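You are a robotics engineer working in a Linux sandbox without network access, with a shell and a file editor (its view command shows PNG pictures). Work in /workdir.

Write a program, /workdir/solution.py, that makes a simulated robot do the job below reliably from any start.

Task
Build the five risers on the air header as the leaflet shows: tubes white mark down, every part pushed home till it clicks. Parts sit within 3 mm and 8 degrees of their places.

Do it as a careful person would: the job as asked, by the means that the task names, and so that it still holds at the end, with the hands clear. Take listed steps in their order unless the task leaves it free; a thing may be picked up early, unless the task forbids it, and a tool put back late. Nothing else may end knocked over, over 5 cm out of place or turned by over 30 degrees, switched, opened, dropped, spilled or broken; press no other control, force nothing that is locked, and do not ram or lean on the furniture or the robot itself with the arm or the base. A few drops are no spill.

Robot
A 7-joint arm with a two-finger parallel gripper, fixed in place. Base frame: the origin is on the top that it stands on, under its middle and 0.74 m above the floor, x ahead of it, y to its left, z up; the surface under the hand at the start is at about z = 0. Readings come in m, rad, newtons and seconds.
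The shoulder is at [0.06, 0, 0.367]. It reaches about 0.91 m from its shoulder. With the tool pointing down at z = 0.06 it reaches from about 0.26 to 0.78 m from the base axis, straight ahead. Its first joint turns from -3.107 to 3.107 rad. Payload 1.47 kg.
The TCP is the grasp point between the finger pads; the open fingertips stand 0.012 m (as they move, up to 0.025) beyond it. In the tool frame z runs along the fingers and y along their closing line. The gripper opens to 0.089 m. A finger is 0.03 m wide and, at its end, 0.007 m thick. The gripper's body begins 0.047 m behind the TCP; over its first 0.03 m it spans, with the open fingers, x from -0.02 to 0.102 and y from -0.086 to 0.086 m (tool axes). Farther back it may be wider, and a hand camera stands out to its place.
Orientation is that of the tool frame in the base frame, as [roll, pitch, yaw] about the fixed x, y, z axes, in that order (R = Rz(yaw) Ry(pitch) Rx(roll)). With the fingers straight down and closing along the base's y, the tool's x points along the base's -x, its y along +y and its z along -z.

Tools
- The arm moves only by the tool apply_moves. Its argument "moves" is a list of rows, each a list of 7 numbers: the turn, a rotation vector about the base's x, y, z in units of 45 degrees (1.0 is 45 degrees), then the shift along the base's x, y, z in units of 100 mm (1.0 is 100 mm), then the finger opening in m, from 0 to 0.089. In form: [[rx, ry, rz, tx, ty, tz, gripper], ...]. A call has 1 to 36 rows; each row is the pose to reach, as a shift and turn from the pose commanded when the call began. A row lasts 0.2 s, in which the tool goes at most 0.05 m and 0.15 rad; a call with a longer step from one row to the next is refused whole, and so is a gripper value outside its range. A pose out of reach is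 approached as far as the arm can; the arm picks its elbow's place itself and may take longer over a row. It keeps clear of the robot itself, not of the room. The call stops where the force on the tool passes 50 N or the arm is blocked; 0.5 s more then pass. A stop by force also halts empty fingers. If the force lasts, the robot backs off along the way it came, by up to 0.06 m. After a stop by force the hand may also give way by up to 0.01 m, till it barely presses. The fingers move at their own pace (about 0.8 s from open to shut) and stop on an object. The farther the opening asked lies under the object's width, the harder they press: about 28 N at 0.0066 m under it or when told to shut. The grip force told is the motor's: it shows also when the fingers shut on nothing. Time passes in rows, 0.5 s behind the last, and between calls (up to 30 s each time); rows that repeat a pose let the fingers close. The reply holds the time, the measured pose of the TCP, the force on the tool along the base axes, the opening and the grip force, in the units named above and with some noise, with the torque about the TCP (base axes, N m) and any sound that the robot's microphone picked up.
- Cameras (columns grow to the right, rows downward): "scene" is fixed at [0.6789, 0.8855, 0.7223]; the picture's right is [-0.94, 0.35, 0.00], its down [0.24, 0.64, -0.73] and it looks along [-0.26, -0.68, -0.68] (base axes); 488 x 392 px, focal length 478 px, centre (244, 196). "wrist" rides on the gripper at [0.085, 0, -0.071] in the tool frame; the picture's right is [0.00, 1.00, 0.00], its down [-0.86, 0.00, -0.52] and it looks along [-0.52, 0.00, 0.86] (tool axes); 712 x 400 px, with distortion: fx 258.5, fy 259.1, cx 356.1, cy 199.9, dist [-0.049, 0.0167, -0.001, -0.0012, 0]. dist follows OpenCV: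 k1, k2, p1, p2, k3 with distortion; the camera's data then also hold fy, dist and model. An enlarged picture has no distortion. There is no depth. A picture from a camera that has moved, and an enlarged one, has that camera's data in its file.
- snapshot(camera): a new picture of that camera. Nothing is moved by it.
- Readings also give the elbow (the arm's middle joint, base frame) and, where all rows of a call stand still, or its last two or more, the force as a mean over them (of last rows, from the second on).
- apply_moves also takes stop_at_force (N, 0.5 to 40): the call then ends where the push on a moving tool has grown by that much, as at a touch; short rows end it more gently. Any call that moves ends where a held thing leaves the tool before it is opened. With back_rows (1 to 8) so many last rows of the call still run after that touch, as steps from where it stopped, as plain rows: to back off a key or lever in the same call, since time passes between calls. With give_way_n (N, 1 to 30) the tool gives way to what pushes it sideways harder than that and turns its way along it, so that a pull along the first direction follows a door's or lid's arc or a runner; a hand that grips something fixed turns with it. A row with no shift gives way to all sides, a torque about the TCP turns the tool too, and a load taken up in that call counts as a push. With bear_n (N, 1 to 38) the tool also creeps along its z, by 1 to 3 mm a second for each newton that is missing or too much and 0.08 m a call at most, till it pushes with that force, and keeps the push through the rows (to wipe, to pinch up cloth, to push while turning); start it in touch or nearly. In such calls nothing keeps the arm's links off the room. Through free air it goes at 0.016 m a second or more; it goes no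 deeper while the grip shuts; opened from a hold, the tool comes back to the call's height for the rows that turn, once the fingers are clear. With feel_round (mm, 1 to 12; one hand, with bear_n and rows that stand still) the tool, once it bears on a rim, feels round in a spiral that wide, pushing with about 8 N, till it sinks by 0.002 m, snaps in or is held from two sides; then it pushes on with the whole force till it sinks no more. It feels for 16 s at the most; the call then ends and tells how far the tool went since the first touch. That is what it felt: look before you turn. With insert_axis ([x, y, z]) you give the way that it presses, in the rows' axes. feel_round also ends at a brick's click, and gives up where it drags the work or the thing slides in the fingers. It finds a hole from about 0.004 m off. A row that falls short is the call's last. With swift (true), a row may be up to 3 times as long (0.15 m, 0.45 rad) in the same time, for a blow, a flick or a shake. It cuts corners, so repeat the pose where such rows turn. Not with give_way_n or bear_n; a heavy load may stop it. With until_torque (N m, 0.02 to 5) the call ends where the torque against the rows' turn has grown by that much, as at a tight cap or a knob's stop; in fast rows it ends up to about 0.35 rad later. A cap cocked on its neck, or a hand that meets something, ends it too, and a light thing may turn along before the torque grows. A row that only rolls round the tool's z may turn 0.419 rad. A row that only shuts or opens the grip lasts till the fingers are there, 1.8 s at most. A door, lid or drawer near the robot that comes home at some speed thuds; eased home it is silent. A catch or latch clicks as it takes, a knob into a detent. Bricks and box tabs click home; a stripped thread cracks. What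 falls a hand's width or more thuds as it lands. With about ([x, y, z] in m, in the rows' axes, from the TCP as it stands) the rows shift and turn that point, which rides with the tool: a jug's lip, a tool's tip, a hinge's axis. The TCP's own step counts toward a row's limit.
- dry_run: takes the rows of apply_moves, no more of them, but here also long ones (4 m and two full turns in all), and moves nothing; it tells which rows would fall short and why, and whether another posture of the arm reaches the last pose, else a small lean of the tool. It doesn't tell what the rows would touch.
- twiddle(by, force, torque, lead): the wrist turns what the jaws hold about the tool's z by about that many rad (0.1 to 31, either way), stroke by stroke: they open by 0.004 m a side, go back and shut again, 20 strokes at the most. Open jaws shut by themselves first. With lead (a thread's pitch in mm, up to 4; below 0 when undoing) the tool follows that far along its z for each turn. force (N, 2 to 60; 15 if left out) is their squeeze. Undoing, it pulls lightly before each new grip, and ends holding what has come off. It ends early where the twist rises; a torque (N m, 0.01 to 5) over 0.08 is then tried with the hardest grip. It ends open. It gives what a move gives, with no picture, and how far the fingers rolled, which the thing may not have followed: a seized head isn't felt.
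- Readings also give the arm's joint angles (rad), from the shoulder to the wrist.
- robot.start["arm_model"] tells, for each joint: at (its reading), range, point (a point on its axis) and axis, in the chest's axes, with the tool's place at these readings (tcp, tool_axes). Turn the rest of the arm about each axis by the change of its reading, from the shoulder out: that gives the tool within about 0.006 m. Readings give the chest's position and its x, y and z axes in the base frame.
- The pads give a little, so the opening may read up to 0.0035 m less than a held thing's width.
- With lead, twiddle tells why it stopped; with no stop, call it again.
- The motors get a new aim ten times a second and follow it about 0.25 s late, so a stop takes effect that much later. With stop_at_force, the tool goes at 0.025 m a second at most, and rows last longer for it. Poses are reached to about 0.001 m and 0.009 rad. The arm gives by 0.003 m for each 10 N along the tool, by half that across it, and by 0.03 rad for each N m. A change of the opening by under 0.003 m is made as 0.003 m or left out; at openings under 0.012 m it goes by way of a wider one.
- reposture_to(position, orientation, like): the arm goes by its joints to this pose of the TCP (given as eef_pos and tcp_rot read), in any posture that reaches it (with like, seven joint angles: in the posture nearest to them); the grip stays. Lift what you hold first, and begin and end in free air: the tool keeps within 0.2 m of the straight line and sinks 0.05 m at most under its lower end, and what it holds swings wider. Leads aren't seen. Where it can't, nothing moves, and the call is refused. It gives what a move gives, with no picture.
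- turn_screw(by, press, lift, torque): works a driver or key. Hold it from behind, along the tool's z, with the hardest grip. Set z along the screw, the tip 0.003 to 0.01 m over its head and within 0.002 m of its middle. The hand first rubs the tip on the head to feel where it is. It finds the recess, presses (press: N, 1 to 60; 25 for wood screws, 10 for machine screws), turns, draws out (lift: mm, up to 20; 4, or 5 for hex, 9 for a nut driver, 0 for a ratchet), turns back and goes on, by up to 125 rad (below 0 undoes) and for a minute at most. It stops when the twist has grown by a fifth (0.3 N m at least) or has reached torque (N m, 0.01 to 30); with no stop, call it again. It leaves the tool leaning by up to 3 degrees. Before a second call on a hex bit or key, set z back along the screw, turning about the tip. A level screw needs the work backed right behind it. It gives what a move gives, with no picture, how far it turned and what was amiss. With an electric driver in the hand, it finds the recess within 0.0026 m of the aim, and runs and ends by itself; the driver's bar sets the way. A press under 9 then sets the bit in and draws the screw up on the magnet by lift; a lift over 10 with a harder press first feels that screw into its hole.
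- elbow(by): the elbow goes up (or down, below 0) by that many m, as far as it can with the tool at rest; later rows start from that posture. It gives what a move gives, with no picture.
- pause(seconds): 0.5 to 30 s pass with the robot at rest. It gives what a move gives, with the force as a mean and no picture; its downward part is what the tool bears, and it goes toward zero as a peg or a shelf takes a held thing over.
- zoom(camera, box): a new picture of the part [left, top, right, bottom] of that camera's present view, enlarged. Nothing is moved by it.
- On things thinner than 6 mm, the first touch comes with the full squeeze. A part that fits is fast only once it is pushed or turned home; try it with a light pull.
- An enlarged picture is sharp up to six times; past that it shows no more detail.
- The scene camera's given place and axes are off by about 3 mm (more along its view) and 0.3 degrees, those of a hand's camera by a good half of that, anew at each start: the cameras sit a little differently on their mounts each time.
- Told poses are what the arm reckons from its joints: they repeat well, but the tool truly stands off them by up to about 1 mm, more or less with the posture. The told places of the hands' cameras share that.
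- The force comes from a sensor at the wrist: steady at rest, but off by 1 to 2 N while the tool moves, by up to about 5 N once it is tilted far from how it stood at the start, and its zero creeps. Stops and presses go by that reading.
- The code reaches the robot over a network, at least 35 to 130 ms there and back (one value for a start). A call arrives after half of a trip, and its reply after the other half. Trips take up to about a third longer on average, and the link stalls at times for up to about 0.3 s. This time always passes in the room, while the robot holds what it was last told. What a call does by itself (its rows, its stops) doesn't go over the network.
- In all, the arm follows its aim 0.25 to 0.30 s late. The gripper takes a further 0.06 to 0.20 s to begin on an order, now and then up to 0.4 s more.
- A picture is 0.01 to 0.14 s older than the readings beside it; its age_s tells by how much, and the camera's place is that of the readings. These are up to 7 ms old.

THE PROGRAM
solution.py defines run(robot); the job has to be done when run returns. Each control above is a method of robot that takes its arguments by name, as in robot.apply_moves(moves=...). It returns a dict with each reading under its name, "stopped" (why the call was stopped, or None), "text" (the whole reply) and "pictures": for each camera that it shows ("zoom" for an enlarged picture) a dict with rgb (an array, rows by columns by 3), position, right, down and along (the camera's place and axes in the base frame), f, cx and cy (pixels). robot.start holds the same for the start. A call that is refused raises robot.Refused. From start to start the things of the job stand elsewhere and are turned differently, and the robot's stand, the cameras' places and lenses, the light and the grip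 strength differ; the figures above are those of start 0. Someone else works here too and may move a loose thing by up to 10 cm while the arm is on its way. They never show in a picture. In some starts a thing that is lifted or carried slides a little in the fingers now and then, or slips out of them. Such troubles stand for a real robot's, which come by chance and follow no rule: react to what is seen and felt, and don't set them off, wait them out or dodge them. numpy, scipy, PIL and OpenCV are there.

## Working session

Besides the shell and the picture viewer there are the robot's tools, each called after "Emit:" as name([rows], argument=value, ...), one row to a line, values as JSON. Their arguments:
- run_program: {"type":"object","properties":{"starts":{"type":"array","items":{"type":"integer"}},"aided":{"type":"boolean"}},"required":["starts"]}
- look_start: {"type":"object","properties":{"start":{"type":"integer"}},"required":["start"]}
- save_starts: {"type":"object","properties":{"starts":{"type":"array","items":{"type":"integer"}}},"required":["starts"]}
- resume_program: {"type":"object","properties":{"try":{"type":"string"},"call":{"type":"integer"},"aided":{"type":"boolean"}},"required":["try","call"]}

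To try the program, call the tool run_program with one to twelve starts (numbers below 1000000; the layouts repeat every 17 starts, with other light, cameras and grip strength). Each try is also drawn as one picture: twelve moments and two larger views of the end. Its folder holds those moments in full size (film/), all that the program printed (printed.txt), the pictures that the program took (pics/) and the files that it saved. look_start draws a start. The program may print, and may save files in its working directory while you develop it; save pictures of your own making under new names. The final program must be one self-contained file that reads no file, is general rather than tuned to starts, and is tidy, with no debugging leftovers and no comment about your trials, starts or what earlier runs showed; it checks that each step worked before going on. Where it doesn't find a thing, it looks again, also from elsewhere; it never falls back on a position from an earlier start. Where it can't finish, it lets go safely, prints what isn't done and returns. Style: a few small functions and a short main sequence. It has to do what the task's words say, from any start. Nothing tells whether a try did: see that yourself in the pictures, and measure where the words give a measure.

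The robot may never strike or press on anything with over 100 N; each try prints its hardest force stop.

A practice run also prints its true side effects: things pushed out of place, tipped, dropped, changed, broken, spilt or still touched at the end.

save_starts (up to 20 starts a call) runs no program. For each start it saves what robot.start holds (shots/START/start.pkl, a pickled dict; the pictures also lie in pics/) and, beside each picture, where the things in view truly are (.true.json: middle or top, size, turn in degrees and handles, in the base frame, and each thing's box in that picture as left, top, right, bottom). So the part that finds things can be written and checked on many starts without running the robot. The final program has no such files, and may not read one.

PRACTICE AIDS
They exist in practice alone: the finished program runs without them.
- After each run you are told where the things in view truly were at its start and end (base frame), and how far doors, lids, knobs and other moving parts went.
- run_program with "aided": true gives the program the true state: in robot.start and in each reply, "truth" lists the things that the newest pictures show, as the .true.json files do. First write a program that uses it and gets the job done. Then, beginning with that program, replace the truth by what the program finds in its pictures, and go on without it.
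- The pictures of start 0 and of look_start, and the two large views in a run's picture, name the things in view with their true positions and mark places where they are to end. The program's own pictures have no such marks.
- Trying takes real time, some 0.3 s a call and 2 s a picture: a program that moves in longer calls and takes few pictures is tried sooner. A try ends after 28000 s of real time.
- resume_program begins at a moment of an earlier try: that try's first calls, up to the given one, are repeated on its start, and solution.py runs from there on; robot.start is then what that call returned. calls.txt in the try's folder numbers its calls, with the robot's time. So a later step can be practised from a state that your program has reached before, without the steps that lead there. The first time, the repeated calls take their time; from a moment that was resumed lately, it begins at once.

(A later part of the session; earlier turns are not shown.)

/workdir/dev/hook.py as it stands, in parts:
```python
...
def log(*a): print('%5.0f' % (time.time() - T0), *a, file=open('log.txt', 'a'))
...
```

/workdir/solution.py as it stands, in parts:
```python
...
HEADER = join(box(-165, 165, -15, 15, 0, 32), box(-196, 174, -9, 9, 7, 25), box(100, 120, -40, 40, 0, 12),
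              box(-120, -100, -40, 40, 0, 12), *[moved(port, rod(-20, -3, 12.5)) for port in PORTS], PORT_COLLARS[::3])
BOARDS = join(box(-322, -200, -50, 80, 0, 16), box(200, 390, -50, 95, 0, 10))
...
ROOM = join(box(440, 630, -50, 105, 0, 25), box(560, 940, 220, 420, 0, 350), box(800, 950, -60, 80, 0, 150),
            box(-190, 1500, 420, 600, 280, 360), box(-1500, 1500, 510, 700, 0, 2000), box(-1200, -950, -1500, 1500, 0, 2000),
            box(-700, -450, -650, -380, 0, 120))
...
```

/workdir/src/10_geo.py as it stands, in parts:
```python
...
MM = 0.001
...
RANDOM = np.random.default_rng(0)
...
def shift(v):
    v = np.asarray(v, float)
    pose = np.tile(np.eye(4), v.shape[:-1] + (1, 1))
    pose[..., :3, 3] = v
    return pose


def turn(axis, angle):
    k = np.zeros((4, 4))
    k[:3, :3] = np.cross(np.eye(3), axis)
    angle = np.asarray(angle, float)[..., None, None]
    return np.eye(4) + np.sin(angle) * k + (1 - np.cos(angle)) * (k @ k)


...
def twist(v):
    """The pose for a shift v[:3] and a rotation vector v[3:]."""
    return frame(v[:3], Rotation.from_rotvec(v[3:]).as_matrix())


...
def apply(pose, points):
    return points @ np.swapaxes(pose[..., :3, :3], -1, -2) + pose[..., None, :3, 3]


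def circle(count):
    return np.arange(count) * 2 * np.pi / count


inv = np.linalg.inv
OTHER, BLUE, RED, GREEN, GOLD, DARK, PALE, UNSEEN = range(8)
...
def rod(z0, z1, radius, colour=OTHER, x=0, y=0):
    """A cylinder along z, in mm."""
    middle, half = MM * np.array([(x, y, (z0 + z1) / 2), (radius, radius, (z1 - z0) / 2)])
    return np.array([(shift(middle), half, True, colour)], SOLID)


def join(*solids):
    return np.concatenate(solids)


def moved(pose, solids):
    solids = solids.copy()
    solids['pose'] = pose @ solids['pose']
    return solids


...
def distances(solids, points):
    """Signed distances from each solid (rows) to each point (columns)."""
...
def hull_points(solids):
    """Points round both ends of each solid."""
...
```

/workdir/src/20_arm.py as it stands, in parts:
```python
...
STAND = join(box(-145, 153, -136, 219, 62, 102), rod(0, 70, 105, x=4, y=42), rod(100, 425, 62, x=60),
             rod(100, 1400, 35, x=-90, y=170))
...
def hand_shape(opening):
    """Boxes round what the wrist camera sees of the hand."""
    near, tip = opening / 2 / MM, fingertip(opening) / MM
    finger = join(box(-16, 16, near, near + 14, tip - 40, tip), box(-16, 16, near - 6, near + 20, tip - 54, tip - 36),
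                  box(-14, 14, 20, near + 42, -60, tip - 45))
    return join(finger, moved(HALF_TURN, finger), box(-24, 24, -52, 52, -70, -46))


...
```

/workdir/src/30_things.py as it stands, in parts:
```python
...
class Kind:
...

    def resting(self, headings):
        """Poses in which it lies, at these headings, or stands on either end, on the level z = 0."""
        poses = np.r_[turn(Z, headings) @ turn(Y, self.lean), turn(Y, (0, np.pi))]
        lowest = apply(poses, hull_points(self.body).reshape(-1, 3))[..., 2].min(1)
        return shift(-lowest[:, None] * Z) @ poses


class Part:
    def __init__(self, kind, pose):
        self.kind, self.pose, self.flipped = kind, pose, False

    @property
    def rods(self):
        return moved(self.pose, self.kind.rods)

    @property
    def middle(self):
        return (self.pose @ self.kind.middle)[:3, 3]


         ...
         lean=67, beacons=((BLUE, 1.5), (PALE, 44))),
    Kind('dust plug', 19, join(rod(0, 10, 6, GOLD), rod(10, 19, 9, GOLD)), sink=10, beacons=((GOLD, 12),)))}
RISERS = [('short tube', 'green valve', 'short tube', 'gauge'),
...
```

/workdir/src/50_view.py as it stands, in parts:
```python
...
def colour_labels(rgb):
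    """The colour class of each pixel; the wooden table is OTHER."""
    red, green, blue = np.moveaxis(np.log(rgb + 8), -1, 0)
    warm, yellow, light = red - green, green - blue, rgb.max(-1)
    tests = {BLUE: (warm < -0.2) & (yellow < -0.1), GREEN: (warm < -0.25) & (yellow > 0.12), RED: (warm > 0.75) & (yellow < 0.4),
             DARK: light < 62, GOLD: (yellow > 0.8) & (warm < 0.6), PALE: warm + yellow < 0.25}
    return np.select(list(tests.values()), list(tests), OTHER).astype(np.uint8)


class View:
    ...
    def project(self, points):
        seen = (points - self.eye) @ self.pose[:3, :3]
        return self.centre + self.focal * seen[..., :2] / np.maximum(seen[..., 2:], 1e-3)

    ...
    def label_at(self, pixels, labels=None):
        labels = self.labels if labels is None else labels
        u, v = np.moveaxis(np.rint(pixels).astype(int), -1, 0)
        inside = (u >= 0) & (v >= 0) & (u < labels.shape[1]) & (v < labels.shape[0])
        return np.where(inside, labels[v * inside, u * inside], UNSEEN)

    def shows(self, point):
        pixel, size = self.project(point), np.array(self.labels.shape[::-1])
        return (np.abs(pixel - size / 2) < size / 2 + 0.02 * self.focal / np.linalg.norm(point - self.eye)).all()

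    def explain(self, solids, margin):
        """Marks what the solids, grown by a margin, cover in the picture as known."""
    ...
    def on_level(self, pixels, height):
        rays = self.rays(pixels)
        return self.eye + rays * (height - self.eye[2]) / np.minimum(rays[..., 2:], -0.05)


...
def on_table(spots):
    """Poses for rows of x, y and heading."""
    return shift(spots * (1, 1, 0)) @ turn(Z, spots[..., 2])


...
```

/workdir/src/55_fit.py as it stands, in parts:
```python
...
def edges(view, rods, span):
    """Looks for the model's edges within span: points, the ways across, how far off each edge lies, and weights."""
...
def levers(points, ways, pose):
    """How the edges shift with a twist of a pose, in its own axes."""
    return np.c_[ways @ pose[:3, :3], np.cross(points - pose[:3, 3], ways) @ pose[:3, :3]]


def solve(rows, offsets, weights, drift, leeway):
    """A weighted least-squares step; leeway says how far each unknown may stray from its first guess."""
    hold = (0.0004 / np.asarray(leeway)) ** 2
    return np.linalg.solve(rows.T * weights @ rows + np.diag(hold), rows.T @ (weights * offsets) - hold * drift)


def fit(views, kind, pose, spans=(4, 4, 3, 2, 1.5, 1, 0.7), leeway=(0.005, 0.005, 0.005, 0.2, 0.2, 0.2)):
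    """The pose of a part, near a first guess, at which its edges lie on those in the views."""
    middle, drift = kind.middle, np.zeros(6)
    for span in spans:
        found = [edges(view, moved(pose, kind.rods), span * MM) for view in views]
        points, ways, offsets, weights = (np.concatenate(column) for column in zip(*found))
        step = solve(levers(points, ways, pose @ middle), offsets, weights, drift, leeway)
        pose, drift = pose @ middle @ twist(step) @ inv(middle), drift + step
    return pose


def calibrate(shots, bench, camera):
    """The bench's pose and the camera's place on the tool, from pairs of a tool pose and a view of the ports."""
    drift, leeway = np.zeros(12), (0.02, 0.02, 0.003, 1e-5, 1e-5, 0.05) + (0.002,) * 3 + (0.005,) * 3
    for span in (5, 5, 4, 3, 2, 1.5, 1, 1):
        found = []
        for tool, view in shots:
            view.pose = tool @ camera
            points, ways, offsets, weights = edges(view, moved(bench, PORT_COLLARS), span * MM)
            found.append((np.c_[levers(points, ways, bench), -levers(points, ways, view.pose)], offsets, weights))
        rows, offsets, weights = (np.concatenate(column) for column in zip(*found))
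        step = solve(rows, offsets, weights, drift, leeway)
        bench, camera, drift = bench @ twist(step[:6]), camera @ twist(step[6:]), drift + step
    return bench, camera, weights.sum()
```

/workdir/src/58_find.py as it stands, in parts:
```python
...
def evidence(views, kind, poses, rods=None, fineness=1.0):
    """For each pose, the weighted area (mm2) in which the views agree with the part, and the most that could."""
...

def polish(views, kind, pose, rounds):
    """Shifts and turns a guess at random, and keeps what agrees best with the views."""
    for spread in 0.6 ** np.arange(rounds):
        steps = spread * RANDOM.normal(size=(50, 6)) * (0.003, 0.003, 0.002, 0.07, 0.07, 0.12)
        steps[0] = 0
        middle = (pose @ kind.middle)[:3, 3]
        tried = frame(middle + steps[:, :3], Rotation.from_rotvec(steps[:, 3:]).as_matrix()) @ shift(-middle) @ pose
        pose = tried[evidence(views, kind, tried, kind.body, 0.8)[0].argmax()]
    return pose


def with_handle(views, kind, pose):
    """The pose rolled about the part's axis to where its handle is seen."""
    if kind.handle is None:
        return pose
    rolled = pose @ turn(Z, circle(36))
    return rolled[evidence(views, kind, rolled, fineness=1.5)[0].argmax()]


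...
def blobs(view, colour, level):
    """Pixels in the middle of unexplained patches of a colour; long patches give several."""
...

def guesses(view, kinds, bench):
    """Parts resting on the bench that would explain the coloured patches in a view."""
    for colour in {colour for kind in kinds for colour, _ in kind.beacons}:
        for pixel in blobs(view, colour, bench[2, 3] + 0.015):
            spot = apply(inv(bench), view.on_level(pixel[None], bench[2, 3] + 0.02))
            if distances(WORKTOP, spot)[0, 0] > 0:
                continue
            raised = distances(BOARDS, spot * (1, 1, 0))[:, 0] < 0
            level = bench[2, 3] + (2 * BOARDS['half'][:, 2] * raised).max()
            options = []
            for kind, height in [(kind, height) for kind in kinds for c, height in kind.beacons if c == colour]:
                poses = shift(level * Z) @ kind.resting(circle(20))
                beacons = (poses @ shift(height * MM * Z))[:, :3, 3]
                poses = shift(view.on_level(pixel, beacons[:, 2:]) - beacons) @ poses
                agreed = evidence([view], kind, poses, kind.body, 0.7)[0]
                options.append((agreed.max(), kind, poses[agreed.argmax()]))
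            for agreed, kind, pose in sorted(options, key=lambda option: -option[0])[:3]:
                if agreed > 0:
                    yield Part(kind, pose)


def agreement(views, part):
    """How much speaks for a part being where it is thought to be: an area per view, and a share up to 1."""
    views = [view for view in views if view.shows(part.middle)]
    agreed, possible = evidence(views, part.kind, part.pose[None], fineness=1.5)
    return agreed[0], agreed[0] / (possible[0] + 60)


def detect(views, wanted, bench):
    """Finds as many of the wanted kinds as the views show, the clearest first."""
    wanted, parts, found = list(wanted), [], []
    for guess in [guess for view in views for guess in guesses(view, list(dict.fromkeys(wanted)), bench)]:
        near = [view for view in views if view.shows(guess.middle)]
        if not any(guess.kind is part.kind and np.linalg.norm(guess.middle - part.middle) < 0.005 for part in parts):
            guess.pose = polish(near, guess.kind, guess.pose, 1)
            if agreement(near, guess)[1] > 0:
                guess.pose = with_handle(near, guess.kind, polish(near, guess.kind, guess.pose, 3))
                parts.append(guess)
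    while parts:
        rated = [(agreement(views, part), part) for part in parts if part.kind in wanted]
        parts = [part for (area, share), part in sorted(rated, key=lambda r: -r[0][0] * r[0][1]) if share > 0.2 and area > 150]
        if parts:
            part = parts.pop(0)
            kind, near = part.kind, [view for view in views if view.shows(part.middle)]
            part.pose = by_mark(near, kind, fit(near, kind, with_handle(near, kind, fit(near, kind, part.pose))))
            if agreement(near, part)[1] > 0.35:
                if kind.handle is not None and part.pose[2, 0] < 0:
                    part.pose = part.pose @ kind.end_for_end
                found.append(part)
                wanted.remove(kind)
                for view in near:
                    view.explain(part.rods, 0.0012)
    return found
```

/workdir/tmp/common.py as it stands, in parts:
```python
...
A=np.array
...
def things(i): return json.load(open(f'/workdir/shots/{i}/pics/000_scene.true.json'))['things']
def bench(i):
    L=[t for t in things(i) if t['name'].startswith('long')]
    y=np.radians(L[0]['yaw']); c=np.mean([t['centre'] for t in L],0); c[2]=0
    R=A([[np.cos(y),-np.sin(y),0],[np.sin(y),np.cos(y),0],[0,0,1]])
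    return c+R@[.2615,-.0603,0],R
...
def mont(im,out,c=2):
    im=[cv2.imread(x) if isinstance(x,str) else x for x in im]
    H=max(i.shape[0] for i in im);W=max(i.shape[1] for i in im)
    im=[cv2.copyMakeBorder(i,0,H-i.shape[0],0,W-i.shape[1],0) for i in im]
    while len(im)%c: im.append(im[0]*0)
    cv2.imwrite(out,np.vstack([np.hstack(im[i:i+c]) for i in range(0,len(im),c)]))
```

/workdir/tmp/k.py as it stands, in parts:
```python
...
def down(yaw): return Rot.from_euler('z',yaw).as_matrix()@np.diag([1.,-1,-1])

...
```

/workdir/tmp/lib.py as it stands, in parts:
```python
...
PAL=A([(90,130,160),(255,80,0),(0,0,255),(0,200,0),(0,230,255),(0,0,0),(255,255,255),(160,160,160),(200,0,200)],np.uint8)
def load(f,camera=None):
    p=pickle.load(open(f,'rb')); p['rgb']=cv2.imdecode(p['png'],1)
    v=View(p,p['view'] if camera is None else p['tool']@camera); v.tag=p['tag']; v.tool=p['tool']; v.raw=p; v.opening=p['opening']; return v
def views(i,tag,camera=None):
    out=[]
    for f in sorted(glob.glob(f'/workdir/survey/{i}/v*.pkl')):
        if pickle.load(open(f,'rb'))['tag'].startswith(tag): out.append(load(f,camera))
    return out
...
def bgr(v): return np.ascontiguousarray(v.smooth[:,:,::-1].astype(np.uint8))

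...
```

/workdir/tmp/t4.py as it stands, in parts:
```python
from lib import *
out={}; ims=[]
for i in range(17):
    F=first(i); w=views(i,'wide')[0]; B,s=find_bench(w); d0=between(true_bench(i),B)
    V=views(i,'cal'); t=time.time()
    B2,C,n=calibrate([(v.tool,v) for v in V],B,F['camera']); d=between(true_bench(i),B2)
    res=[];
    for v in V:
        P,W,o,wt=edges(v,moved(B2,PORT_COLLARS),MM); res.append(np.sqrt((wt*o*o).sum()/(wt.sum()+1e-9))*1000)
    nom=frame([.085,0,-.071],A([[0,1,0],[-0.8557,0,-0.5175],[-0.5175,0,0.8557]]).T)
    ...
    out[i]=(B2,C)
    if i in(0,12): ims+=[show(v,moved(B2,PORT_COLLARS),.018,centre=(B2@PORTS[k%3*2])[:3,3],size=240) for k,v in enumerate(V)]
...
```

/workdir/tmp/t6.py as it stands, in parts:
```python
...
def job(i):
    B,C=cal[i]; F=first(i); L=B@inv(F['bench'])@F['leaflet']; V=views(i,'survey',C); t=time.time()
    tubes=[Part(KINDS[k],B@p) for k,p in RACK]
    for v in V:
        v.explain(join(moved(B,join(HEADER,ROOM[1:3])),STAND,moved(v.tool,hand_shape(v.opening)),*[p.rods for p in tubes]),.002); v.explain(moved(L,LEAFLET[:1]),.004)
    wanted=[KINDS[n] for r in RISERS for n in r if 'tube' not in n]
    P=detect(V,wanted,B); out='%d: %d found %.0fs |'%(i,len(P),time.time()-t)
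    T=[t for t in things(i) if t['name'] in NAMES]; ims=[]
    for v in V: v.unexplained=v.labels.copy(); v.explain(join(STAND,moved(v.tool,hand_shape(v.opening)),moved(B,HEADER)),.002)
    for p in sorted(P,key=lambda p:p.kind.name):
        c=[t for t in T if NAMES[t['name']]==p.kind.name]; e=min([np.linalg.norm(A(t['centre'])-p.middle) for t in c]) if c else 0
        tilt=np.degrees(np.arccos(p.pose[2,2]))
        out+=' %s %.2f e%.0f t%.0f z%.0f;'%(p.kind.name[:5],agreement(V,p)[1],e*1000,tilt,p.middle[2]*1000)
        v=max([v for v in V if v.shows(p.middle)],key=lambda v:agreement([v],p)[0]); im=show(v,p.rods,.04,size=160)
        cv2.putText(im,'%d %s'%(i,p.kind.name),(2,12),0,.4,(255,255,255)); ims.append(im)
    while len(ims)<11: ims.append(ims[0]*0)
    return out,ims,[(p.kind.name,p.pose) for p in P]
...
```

```bash
cd /workdir; cat > tmp/t7.py <<'E'
from lib import *
cal=pickle.load(open('tmp/cal.pkl','rb')); ims=[]
def crop(v,c,half,size=200):
    z=(c-v.eye)@v.pose[:3,2]; u=v.project(c); k=size/2/(half*v.focal/z)
    M=A([[k,0,size/2-k*u[0]],[0,k,size/2-k*u[1]]]); return cv2.warpAffine(bgr(v),M,(size,size),flags=cv2.INTER_CUBIC),cv2.warpAffine(PAL[v.labels],M,(size,size),flags=cv2.INTER_NEAREST)
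for i,nm,tilt in ((3,'plug',90),(6,'plug',90),(13,'plug',180),(12,'plug',0),(4,'gauge',66),(5,'gauge',180)):
    t=[t for t in things(i) if nm in t['name'] and t['tilt']==tilt][0]; c=A(t['centre'])
    V=[v for v in views(i,'survey',cal[i][1]) if v.label_at(v.project(c))!=UNSEEN][:4]
    row=[x for v in V for x in crop(v,c,.018 if nm=='plug' else .035,170)]
    while len(row)<8: row.append(row[0]*0)
    ims+=row
    if nm=='plug':
        for v in V[:2]:
            u=np.rint(v.project(c)).astype(int); L=np.log(v.smooth[u[1],u[0]]+8); print(i,v.smooth[u[1],u[0]],L[0]-L[1],L[1]-L[2])
mont(ims,'tmp/a.png',8)
im=cv2.imread('runs/004_start0/top_sil.png')[:,:,::-1].astype(float)
for u,v in ((425,215),(440,205),(410,215),(430,235),(450,215),(415,205)): L=np.log(im[v-1:v+2,u-1:u+2].mean((0,1))+8); print(np.exp(L)-8,L[0]-L[1],L[1]-L[2])
E
python3 tmp/t7.py
```

```text
3 [228.889 196.727  68.081] 0.14591551 0.9898753
3 [247.341 223.613  90.094] 0.09753227 0.8591461
6 [230.756 195.172  76.92 ] 0.16138649 0.8723407
6 [253.417 215.119  74.983] 0.15841293 0.9890623
13 [180.608 137.839  22.164] 0.25716972 1.5758374
13 [173.058 130.409  22.157] 0.2686038 1.5237918
12 [184.674 157.384  35.72 ] 0.15273046 1.3304555
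12 [184.973 155.437  46.414] 0.16612291 1.0998101
[148.111 107.333  49.556] 0.3027415180420121 0.695075821466351
[145.889 106.222  47.222] 0.29808497260632816 0.726780419918482
[126.333  91.444  38.556] 0.30072513233993714 0.758952798352718
[201.444 152.889  73.   ] 0.2637445269364491 0.6862648409370031
[192.556 148.111  70.222] 0.2505232889991351 0.6910142256098037
[124.556  84.778  36.   ] 0.3567946972470608 0.7460175135963749
```

View /workdir/tmp/a.png

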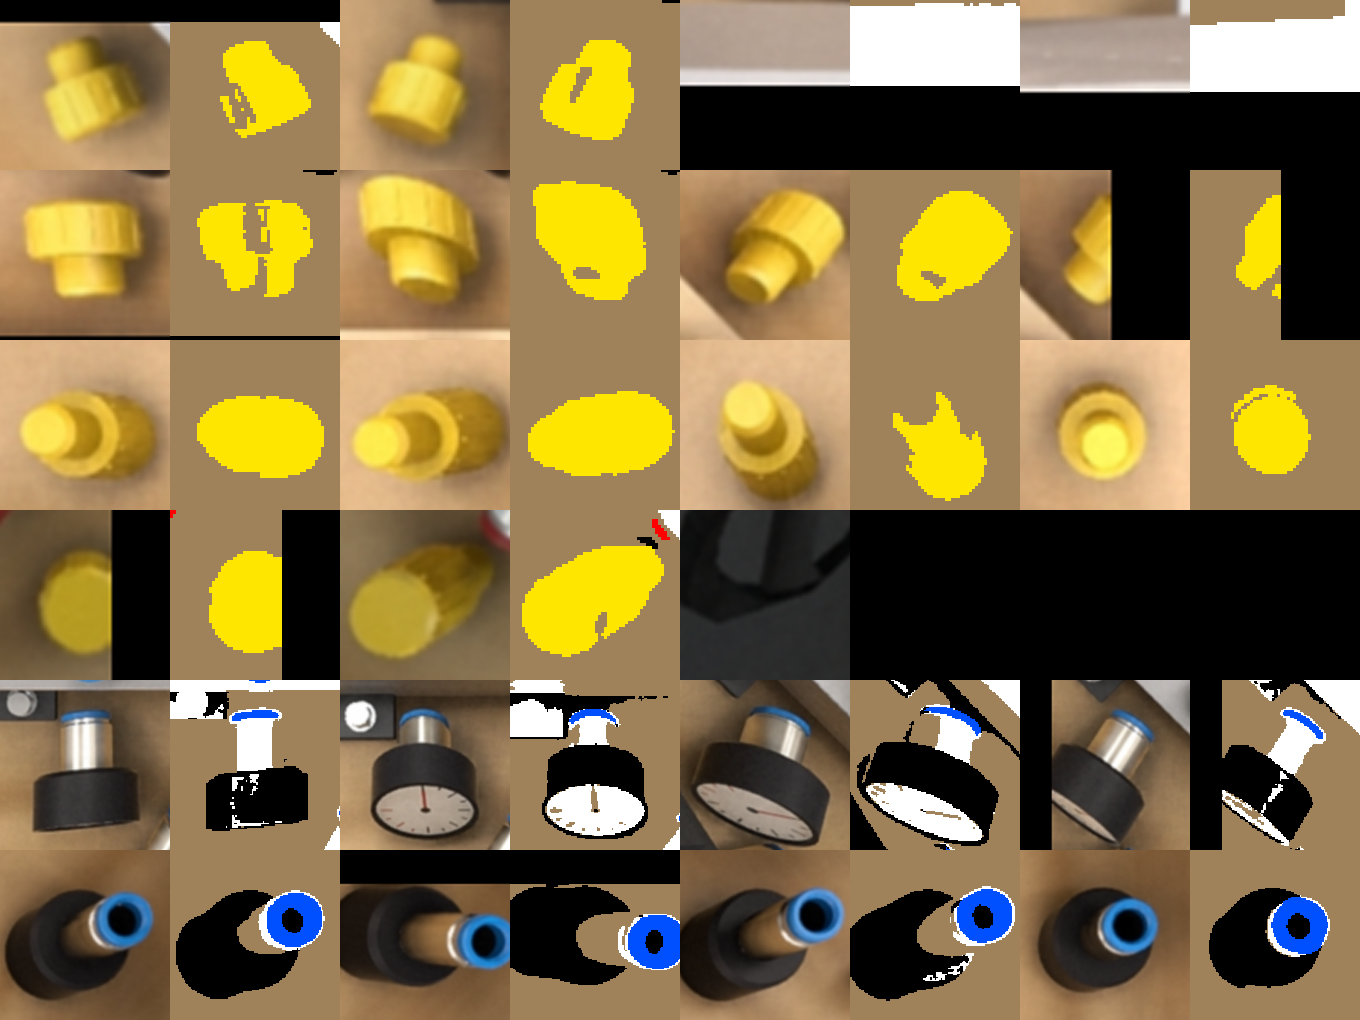

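```bash
cd /workdir; python3 - <<'E'
s=open('src/50_view.py').read()
s=s.replace("GOLD: (yellow > 0.8) & (warm < 0.6)","GOLD: (yellow > 0.59) & (warm < 0.5)")
open('src/50_view.py','w').write(s)
s=open('src/30_things.py').read()
s=s.replace("join(rod(0, 10, 6, GOLD), rod(10, 19, 9, GOLD)), sink=10, beacons=((GOLD, 12),))","join(rod(0, 9, 5.4, GOLD), rod(9, 19, 8.7, GOLD)), sink=9, beacons=((GOLD, 12),))")
a=s.index('    def resting'); b=s.index('class Part')
s=s[:a]+'''    def resting(self, headings):
        """Poses on the level z = 0, in three groups: lying at these headings, upright and upside down."""
        groups = turn(Z, headings) @ turn(Y, self.lean), turn(Y, [0]), turn(Y, [np.pi])
        return [shift(-apply(poses[0], hull_points(self.body))[..., 2].min() * Z) @ poses for poses in groups]


'''+s[b:]
open('src/30_things.py','w').write(s)
s=open('src/55_fit.py').read()
a=s.index('def fit('); b=s.index('def calibrate')
s=s[:a]+'''def fit(views, kind, pose, spans=(4, 4, 3, 2, 1.5, 1, 0.7), play=0.005, tip=0.2):
    """The pose of a part at which its edges lie on those in the views; it may shift by about play and tilt by about tip."""
    drift, tip = np.zeros(6), tip if kind.length > 0.02 else tip / 40
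    for span in spans:
        found = [edges(view, moved(pose, kind.rods), span * MM) for view in views]
        points, ways, offsets, weights = (np.concatenate(column) for column in zip(*found))
        middle = shift((pose @ kind.middle)[:3, 3])
        step = solve(levers(points, ways, middle), offsets, weights, drift, (play, play, play, tip, tip, 0.2))
        pose, drift = middle @ twist(step) @ inv(middle) @ pose, drift + step
    return pose


'''+s[b:]
open('src/55_fit.py','w').write(s)
s=open('src/58_find.py').read()
a=s.index('def polish'); b=s.index('def with_handle')
s=s[:a]+'''def polish(views, kind, pose, rounds):
    """Slides and turns a guess on its level at random, and keeps what agrees best with the views."""
    for spread in 0.6 ** np.arange(rounds):
        steps = spread * RANDOM.normal(size=(30, 3)) * (0.003, 0.003, 0.12 if kind.length > 0.03 else 0.3)
        steps[0] = 0
        middle = shift((pose @ kind.middle)[:3, 3])
        tried = middle @ on_table(steps) @ inv(middle) @ pose
        pose = tried[evidence(views, kind, tried, kind.body, 0.8)[0].argmax()]
    return pose


'''+s[b:]
s=s.replace('''                poses = shift(level * Z) @ kind.resting(circle(20))
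                beacons = (poses @ shift(height * MM * Z))[:, :3, 3]
                poses = shift(view.on_level(pixel, beacons[:, 2:]) - beacons) @ poses
                agreed = evidence([view], kind, poses, kind.body, 0.7)[0]
                options.append((agreed.max(), kind, poses[agreed.argmax()]))
''','''                for poses in kind.resting(circle(20)):
                    beacons = (poses @ shift(height * MM * Z))[:, :3, 3]
                    poses = shift(view.on_level(pixel, level + beacons[:, 2:]) - beacons) @ poses
                    agreed = evidence([view], kind, poses, kind.body, 0.7)[0]
                    options.append((agreed.max(), kind, poses[agreed.argmax()]))
''')
s=s.replace("if not any(guess.kind is part.kind and np.linalg.norm(guess.middle - part.middle) < 0.005 for part in parts):","""if not any(guess.kind is part.kind and np.linalg.norm(guess.middle - part.middle) < 0.004
                   and guess.pose[:3, 2] @ part.pose[:3, 2] > 0.95 for part in parts):""")
open('src/58_find.py','w').write(s)
s=open('tmp/t6.py').read()
s=s.replace("out+=' %s %.2f e%.0f t%.0f z%.0f;'%(p.kind.name[:5],agreement(V,p)[1],e*1000,tilt,p.middle[2]*1000)","""tt=min(c,key=lambda t:np.linalg.norm(A(t['centre'])-p.middle))['tilt'] if c else 90; sh=agreement(V,p)[1]
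        if sh<.45 or e>(.009 if 'red' in p.kind.name else .0028) or min(abs(tilt-tt),abs(180-tilt-tt)+99*('valve' not in p.kind.name))>4: out+=' %s %.2f e%.0f t%.0f/%d z%.0f;'%(p.kind.name[:5],sh,e*1000,tilt,tt,p.middle[2]*1000)""")
s=s.replace("    T=[t for t in things","    out+=str([k.name for k in set(wanted) if sum(p.kind is k for p in P)<wanted.count(k)])\n    T=[t for t in things")
open('tmp/t6.py','w').write(s)
E
export OMP_NUM_THREADS=1 OPENBLAS_NUM_THREADS=1; python3 tmp/t6.py
```

```text
0: 11 found 11s |[] silen 0.71 e0 t94/90 z10;
1: 11 found 8s |[] silen 0.71 e0 t79/90 z15;
2: 11 found 6s |[] gauge 0.58 e438 t68/0 z18; silen 0.67 e0 t95/90 z10;
3: 11 found 7s |[] silen 0.69 e0 t95/90 z9;
4: 10 found 8s |['end cap'] silen 0.64 e0 t97/90 z9;
5: 11 found 6s |[] dust  0.73 e61 t0/0 z13;
6: 11 found 8s |[] silen 0.70 e0 t100/90 z12;
7: 10 found 7s |['red valve'] coupl 0.56 e4 t91/90 z14; coupl 0.59 e5 t93/90 z15; dust  0.93 e4 t0/0 z13; end c 0.59 e4 t92/90 z14; gauge 0.58 e3 t1/0 z24; green 0.60 e3 t90/90 z13;
8: 11 found 5s |[] coupl 0.44 e1 t89/90 z11; silen 0.70 e0 t78/90 z17;
9: 11 found 8s |[]
10: 11 found 7s |[] silen 0.59 e0 t94/90 z9;
11: 10 found 6s |['end cap'] coupl 0.38 e3 t89/90 z12; coupl 0.36 e3 t91/90 z17; dust  0.42 e3 t90/0 z12; silen 0.55 e0 t97/90 z10;
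12: 11 found 7s |[] coupl 0.65 e3 t92/90 z7; coupl 0.60 e3 t91/90 z17; dust  0.74 e4 t0/0 z6; end c 0.82 e3 t90/90 z7; gauge 0.82 e3 t0/0 z19;
13: 11 found 9s |[]
14: 10 found 9s |['green valve'] silen 0.63 e0 t95/90 z8;
15: 8 found 9s |['end cap', 'red valve'] dust  0.86 e402 t90/0 z7; silen 0.57 e0 t95/90 z19;
16: 11 found 7s |[] silen 0.72 e0 t95/90 z8;
```

```bash
cd /workdir; cat > tmp/t7.py <<'E'
from lib import *
cal=pickle.load(open('tmp/cal.pkl','rb')); ims=[]
def crop(v,c,half,size=200):
    z=(c-v.eye)@v.pose[:3,2]; u=v.project(c); k=size/2/(half*v.focal/z)
    M=A([[k,0,size/2-k*u[0]],[0,k,size/2-k*u[1]]]); return cv2.warpAffine(bgr(v),M,(size,size),flags=cv2.INTER_CUBIC),cv2.warpAffine(PAL[[0,1,2,3,4,5,6,8]][v.unexplained],M,(size,size),flags=cv2.INTER_NEAREST)
for i,nm,k in ((2,'gauge',0),(4,'cap',0),(7,'red',0),(11,'cap',0),(11,'coupler',1),(14,'green',0),(15,'red',1),(5,'plug',0)):
    t=[t for t in things(i) if nm in t['name']][k]; c=A(t['centre']); B=cal[i][0]
    V=[v for v in views(i,'survey',cal[i][1]) if v.label_at(v.project(c))!=UNSEEN][:4]
    for v in V: v.explain(join(moved(B,join(HEADER,ROOM[1:3])),STAND,moved(v.tool,hand_shape(v.opening))),.002)
    row=[x for v in V for x in crop(v,c,.04,150)]
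    while len(row)<8: row.append(row[0]*0)
    ims+=row
mont(ims,'tmp/a.png',8)
E
python3 tmp/t7.py
```

```text
(no output)
```

View /workdir/tmp/a.png

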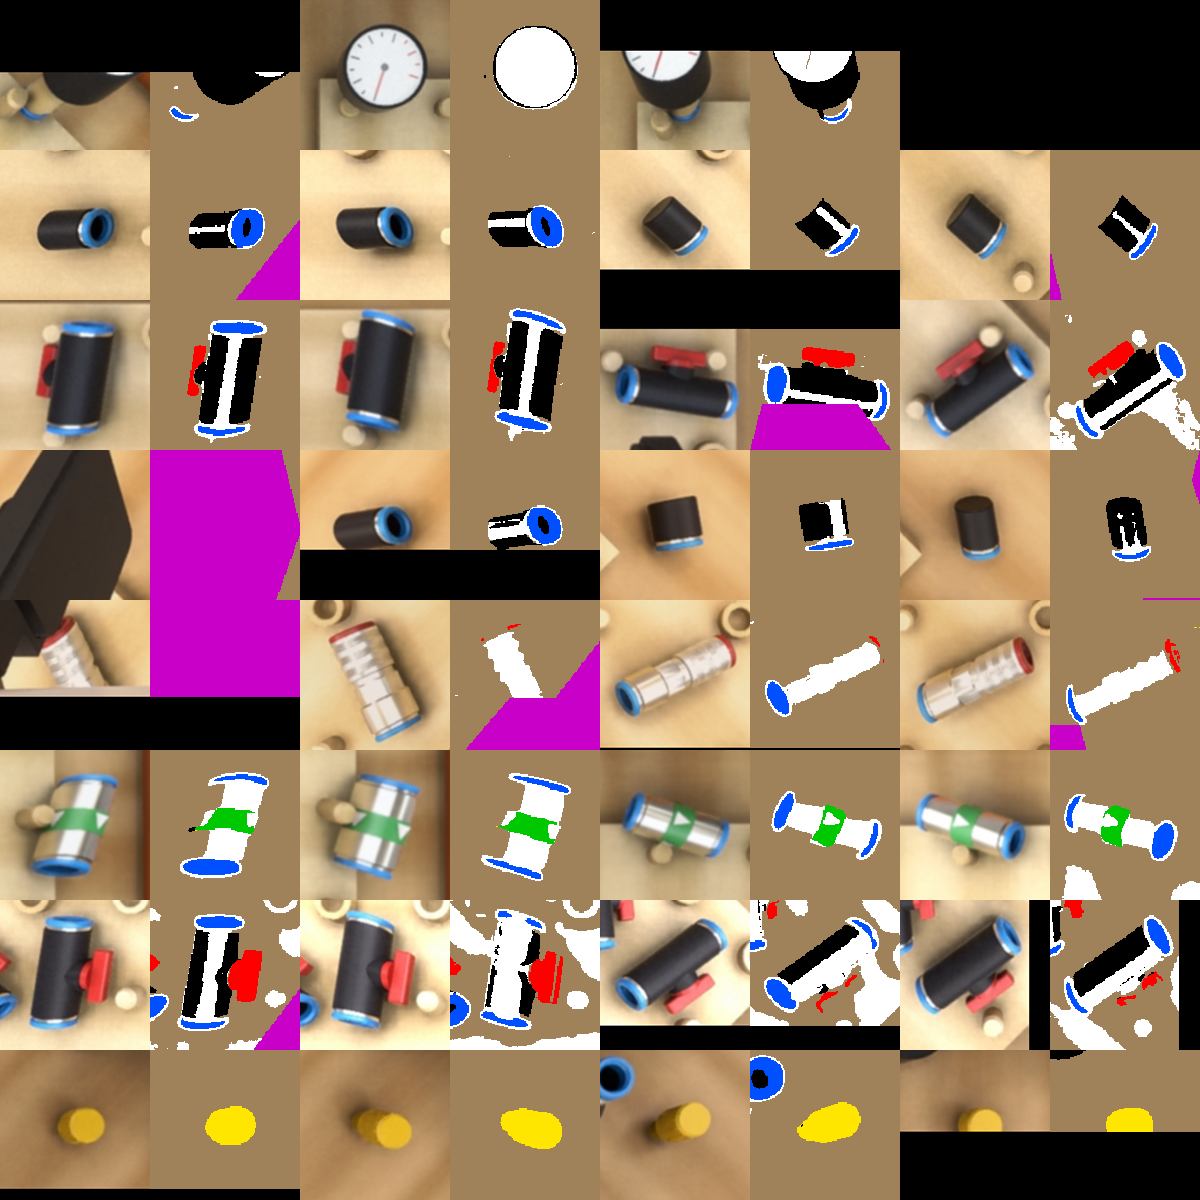

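```bash
cd /workdir; python3 - <<'E'
s=open('src/50_view.py').read()
a=s.index("    tests = {BLUE"); b=s.index("    return np.select")
s=s[:a]+'''    dim = light / np.clip(np.percentile(light[::4, ::4], 80), 120, 255)
    tests = {BLUE: (warm + yellow < -0.3) & (yellow < 0.08), GREEN: (warm < -0.2) & (yellow > 0.08),
             RED: (warm > 0.45) & (yellow < 0.1 + 0.25 * warm), GOLD: (yellow > 0.59) & (warm < 0.5) & (light > 50),
             DARK: dim < np.where(warm + yellow < 0.35, 0.48, 0.25), PALE: warm + yellow < 0.25}
'''+s[b:]
open('src/50_view.py','w').write(s)
s=open('src/58_find.py').read()
a=s.index('def guesses'); b=s.index('def agreement')
s=s[:a]+'''def levels(view, pixel, bench):
    """The heights of the surfaces on which a thing seen at a pixel may rest."""
    spot = apply(inv(bench), view.on_level(pixel[None], bench[2, 3] + 0.02)) * (1, 1, 0)
    if distances(WORKTOP, spot)[0, 0] > 0:
        return []
    inside = (BOARDS['half'] - np.abs(spot - BOARDS['pose'][:, :3, 3]))[:, :2].min(1)
    return bench[2, 3] + np.r_[[0] * bool(inside.max() < 0.03), 2 * BOARDS['half'][inside > -0.03, 2]]


def guesses(view, kinds, pixel, colour, level):
    """The few resting parts that best explain a patch of a colour at a pixel."""
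    options = []
    for kind, height in [(kind, height) for kind in kinds for c, height in kind.beacons if c == colour]:
        for poses in kind.resting(circle(20)):
            beacons = (poses @ shift(height * MM * Z))[:, :3, 3]
            poses = shift(view.on_level(pixel, level + beacons[:, 2:]) - beacons) @ poses
            agreed = evidence([view], kind, poses, kind.body, 0.7)[0]
            options.append((agreed.max(), Part(kind, poses[agreed.argmax()])))
    return [part for agreed, part in sorted(options, key=lambda option: -option[0])[:3] if agreed > -100]


def candidates(views, kinds, bench):
    """Rough poses of parts that would explain the coloured patches in the views."""
    parts = []
    for view, colour in itertools.product(views, sorted({colour for kind in kinds for colour, _ in kind.beacons})):
        for guess in [guess for pixel in blobs(view, colour, bench[2, 3] + 0.015) for level in levels(view, pixel, bench)
                      for guess in guesses(view, kinds, pixel, colour, level)]:
            near = [other for other in views if other.shows(guess.middle)]
            if not any(guess.kind is part.kind and np.linalg.norm(guess.middle - part.middle) < 0.004
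                       and guess.pose[:3, 2] @ part.pose[:3, 2] > 0.95 for part in parts):
                guess.pose = polish(near, guess.kind, guess.pose, 1)
                if agreement(near, guess)[1] > -0.1:
                    guess.pose = with_handle(near, guess.kind, polish(near, guess.kind, guess.pose, 3))
                    parts.append(guess)
    return parts


'''+s[b:]
a=s.index("    wanted, parts, found = list(wanted), [], []"); b=s.index("    while parts:")
s=s[:a]+"    wanted, found = list(wanted), []\n    parts = candidates(views, list(dict.fromkeys(wanted)), bench)\n"+s[b:]
open('src/58_find.py','w').write(s)
s=open('src/55_fit.py').read()
s=s.replace("(0.02, 0.02, 0.003, 1e-5, 1e-5, 0.05) + (0.002,) * 3 + (0.005,) * 3","(0.02, 0.02, 0.0004, 1e-5, 1e-5, 0.05, 0.0012, 0.0012, 0.002, 0.003, 0.003, 0.003)")
s=s.replace("step = solve(rows, offsets, weights, drift, leeway)\n        bench","step = solve(rows, offsets, weights / 12, drift, leeway)\n        bench")
open('src/55_fit.py','w').write(s)
E
export OMP_NUM_THREADS=1 OPENBLAS_NUM_THREADS=1; python3 tmp/t4.py | cut -c1-100 | sed 's/told.*//;s/^\([0-9]*\) .*cal/\1/' ; python3 tmp/t6.py
```

```text
0 [-1.   0.2  0.2] 0.2 cam [-0.2  0.6  3.3 -1.3  2.9 -3. ] 
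1 [-0.6  0.8 -0. ] 0.04 cam [ 1.6  0.7  0.2 -0.5  0.2 -0.5] 
2 [-0.9  0.  -0. ] 0.23 cam [-0.8 -0.5 -0.8  0.3  0.7 -1.7] 
3 [ 0.5 -0.8 -0.2] -0.17 cam [-0.2  0.2  0.   1.3 -1.4  1.2] 
4 [ 0.2 -0.7 -0.1] 0.18 cam [-0.5  1.  -0.7  0.5 -1.7  0.1] 
5 [-1.   0.5  0.1] -0.07 cam [-1.5 -1.2  0.9  0.2 -0.8 -0.4] 
6 [-0.8 -1.1  0.1] -0.17 cam [ 0.5 -0.5 -0.9  0.4  4.  -1. ] 
7 [-0.4 -0.9  0.1] -0.12 cam [ 2.2  0.9 -1.  -0.7  1.8 -0.2] 
8 [-0.2  0.9  0.2] -0.12 cam [ 0.1  0.3  0.7 -0.6 -0.7  1.3] 
9 [-0.7 -0.4 -0. ] -0.11 cam [ 0.9 -1.4  0.3  0.3  2.9  0.6] 
10 [ 0.1 -1.2  0.1] 0.03 cam [ 0.6 -0.2  2.2  1.4  1.4 -0.2] 
11 [ 0.1 -0.4  0. ] -0.15 cam [0.3 0.4 0.4 0.  0.  3.4] 
12 [ 0.3 -0.5 -0.2] -0.04 cam [ 1.4 -1.1 -0.5  0.1  1.8 -0.1] 
13 [-0.6  0.5  0.3] 0.31 cam [ 0.5  1.1  0.7  1.8  1.8 -0.6] 
14 [-0.4  1.8 -0.5] 0.15 cam [ 0.9  1.4 -0.7 -1.5  0.6 -2.2] 
15 [ 0.3 -1.2  0.1] -0.1 cam [ 1.1 -0.1  0.3 -0.4  2.   1.3] 
16 [-0.7  0.5 -0.3] -0.12 cam [ 1.9  0.2 -2.7  0.8 -0.9 -1.6] 
0: 11 found 17s |[] dust  0.93 e3 t0/0 z8; silen 0.79 e0 t96/90 z8;
1: 11 found 10s |[] silen 0.75 e0 t80/90 z15;
2: 11 found 7s |[] silen 0.73 e0 t95/90 z10;
3: 11 found 8s |[] silen 0.73 e0 t94/90 z9;
4: 11 found 11s |[] silen 0.67 e0 t97/90 z9;
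5: 11 found 7s |[]
6: 11 found 11s |[] silen 0.75 e0 t99/90 z12;
7: 11 found 10s |[]
8: 11 found 6s |[] silen 0.67 e0 t79/90 z17;
9: 11 found 10s |[]
10: 11 found 12s |[] silen 0.74 e0 t94/90 z10;
11: 11 found 8s |[] coupl 0.36 e0 t88/90 z10; dust  0.41 e4 t90/0 z12; silen 0.65 e0 t99/90 z10;
12: 11 found 11s |[] dust  0.79 e3 t0/0 z8;
13: 11 found 17s |[]
14: 11 found 14s |[] silen 0.67 e0 t97/90 z9;
15: 11 found 13s |[] dust  0.84 e406 t180/0 z7; silen 0.74 e0 t96/90 z19;
16: 11 found 9s |[] silen 0.68 e0 t95/90 z9;
```

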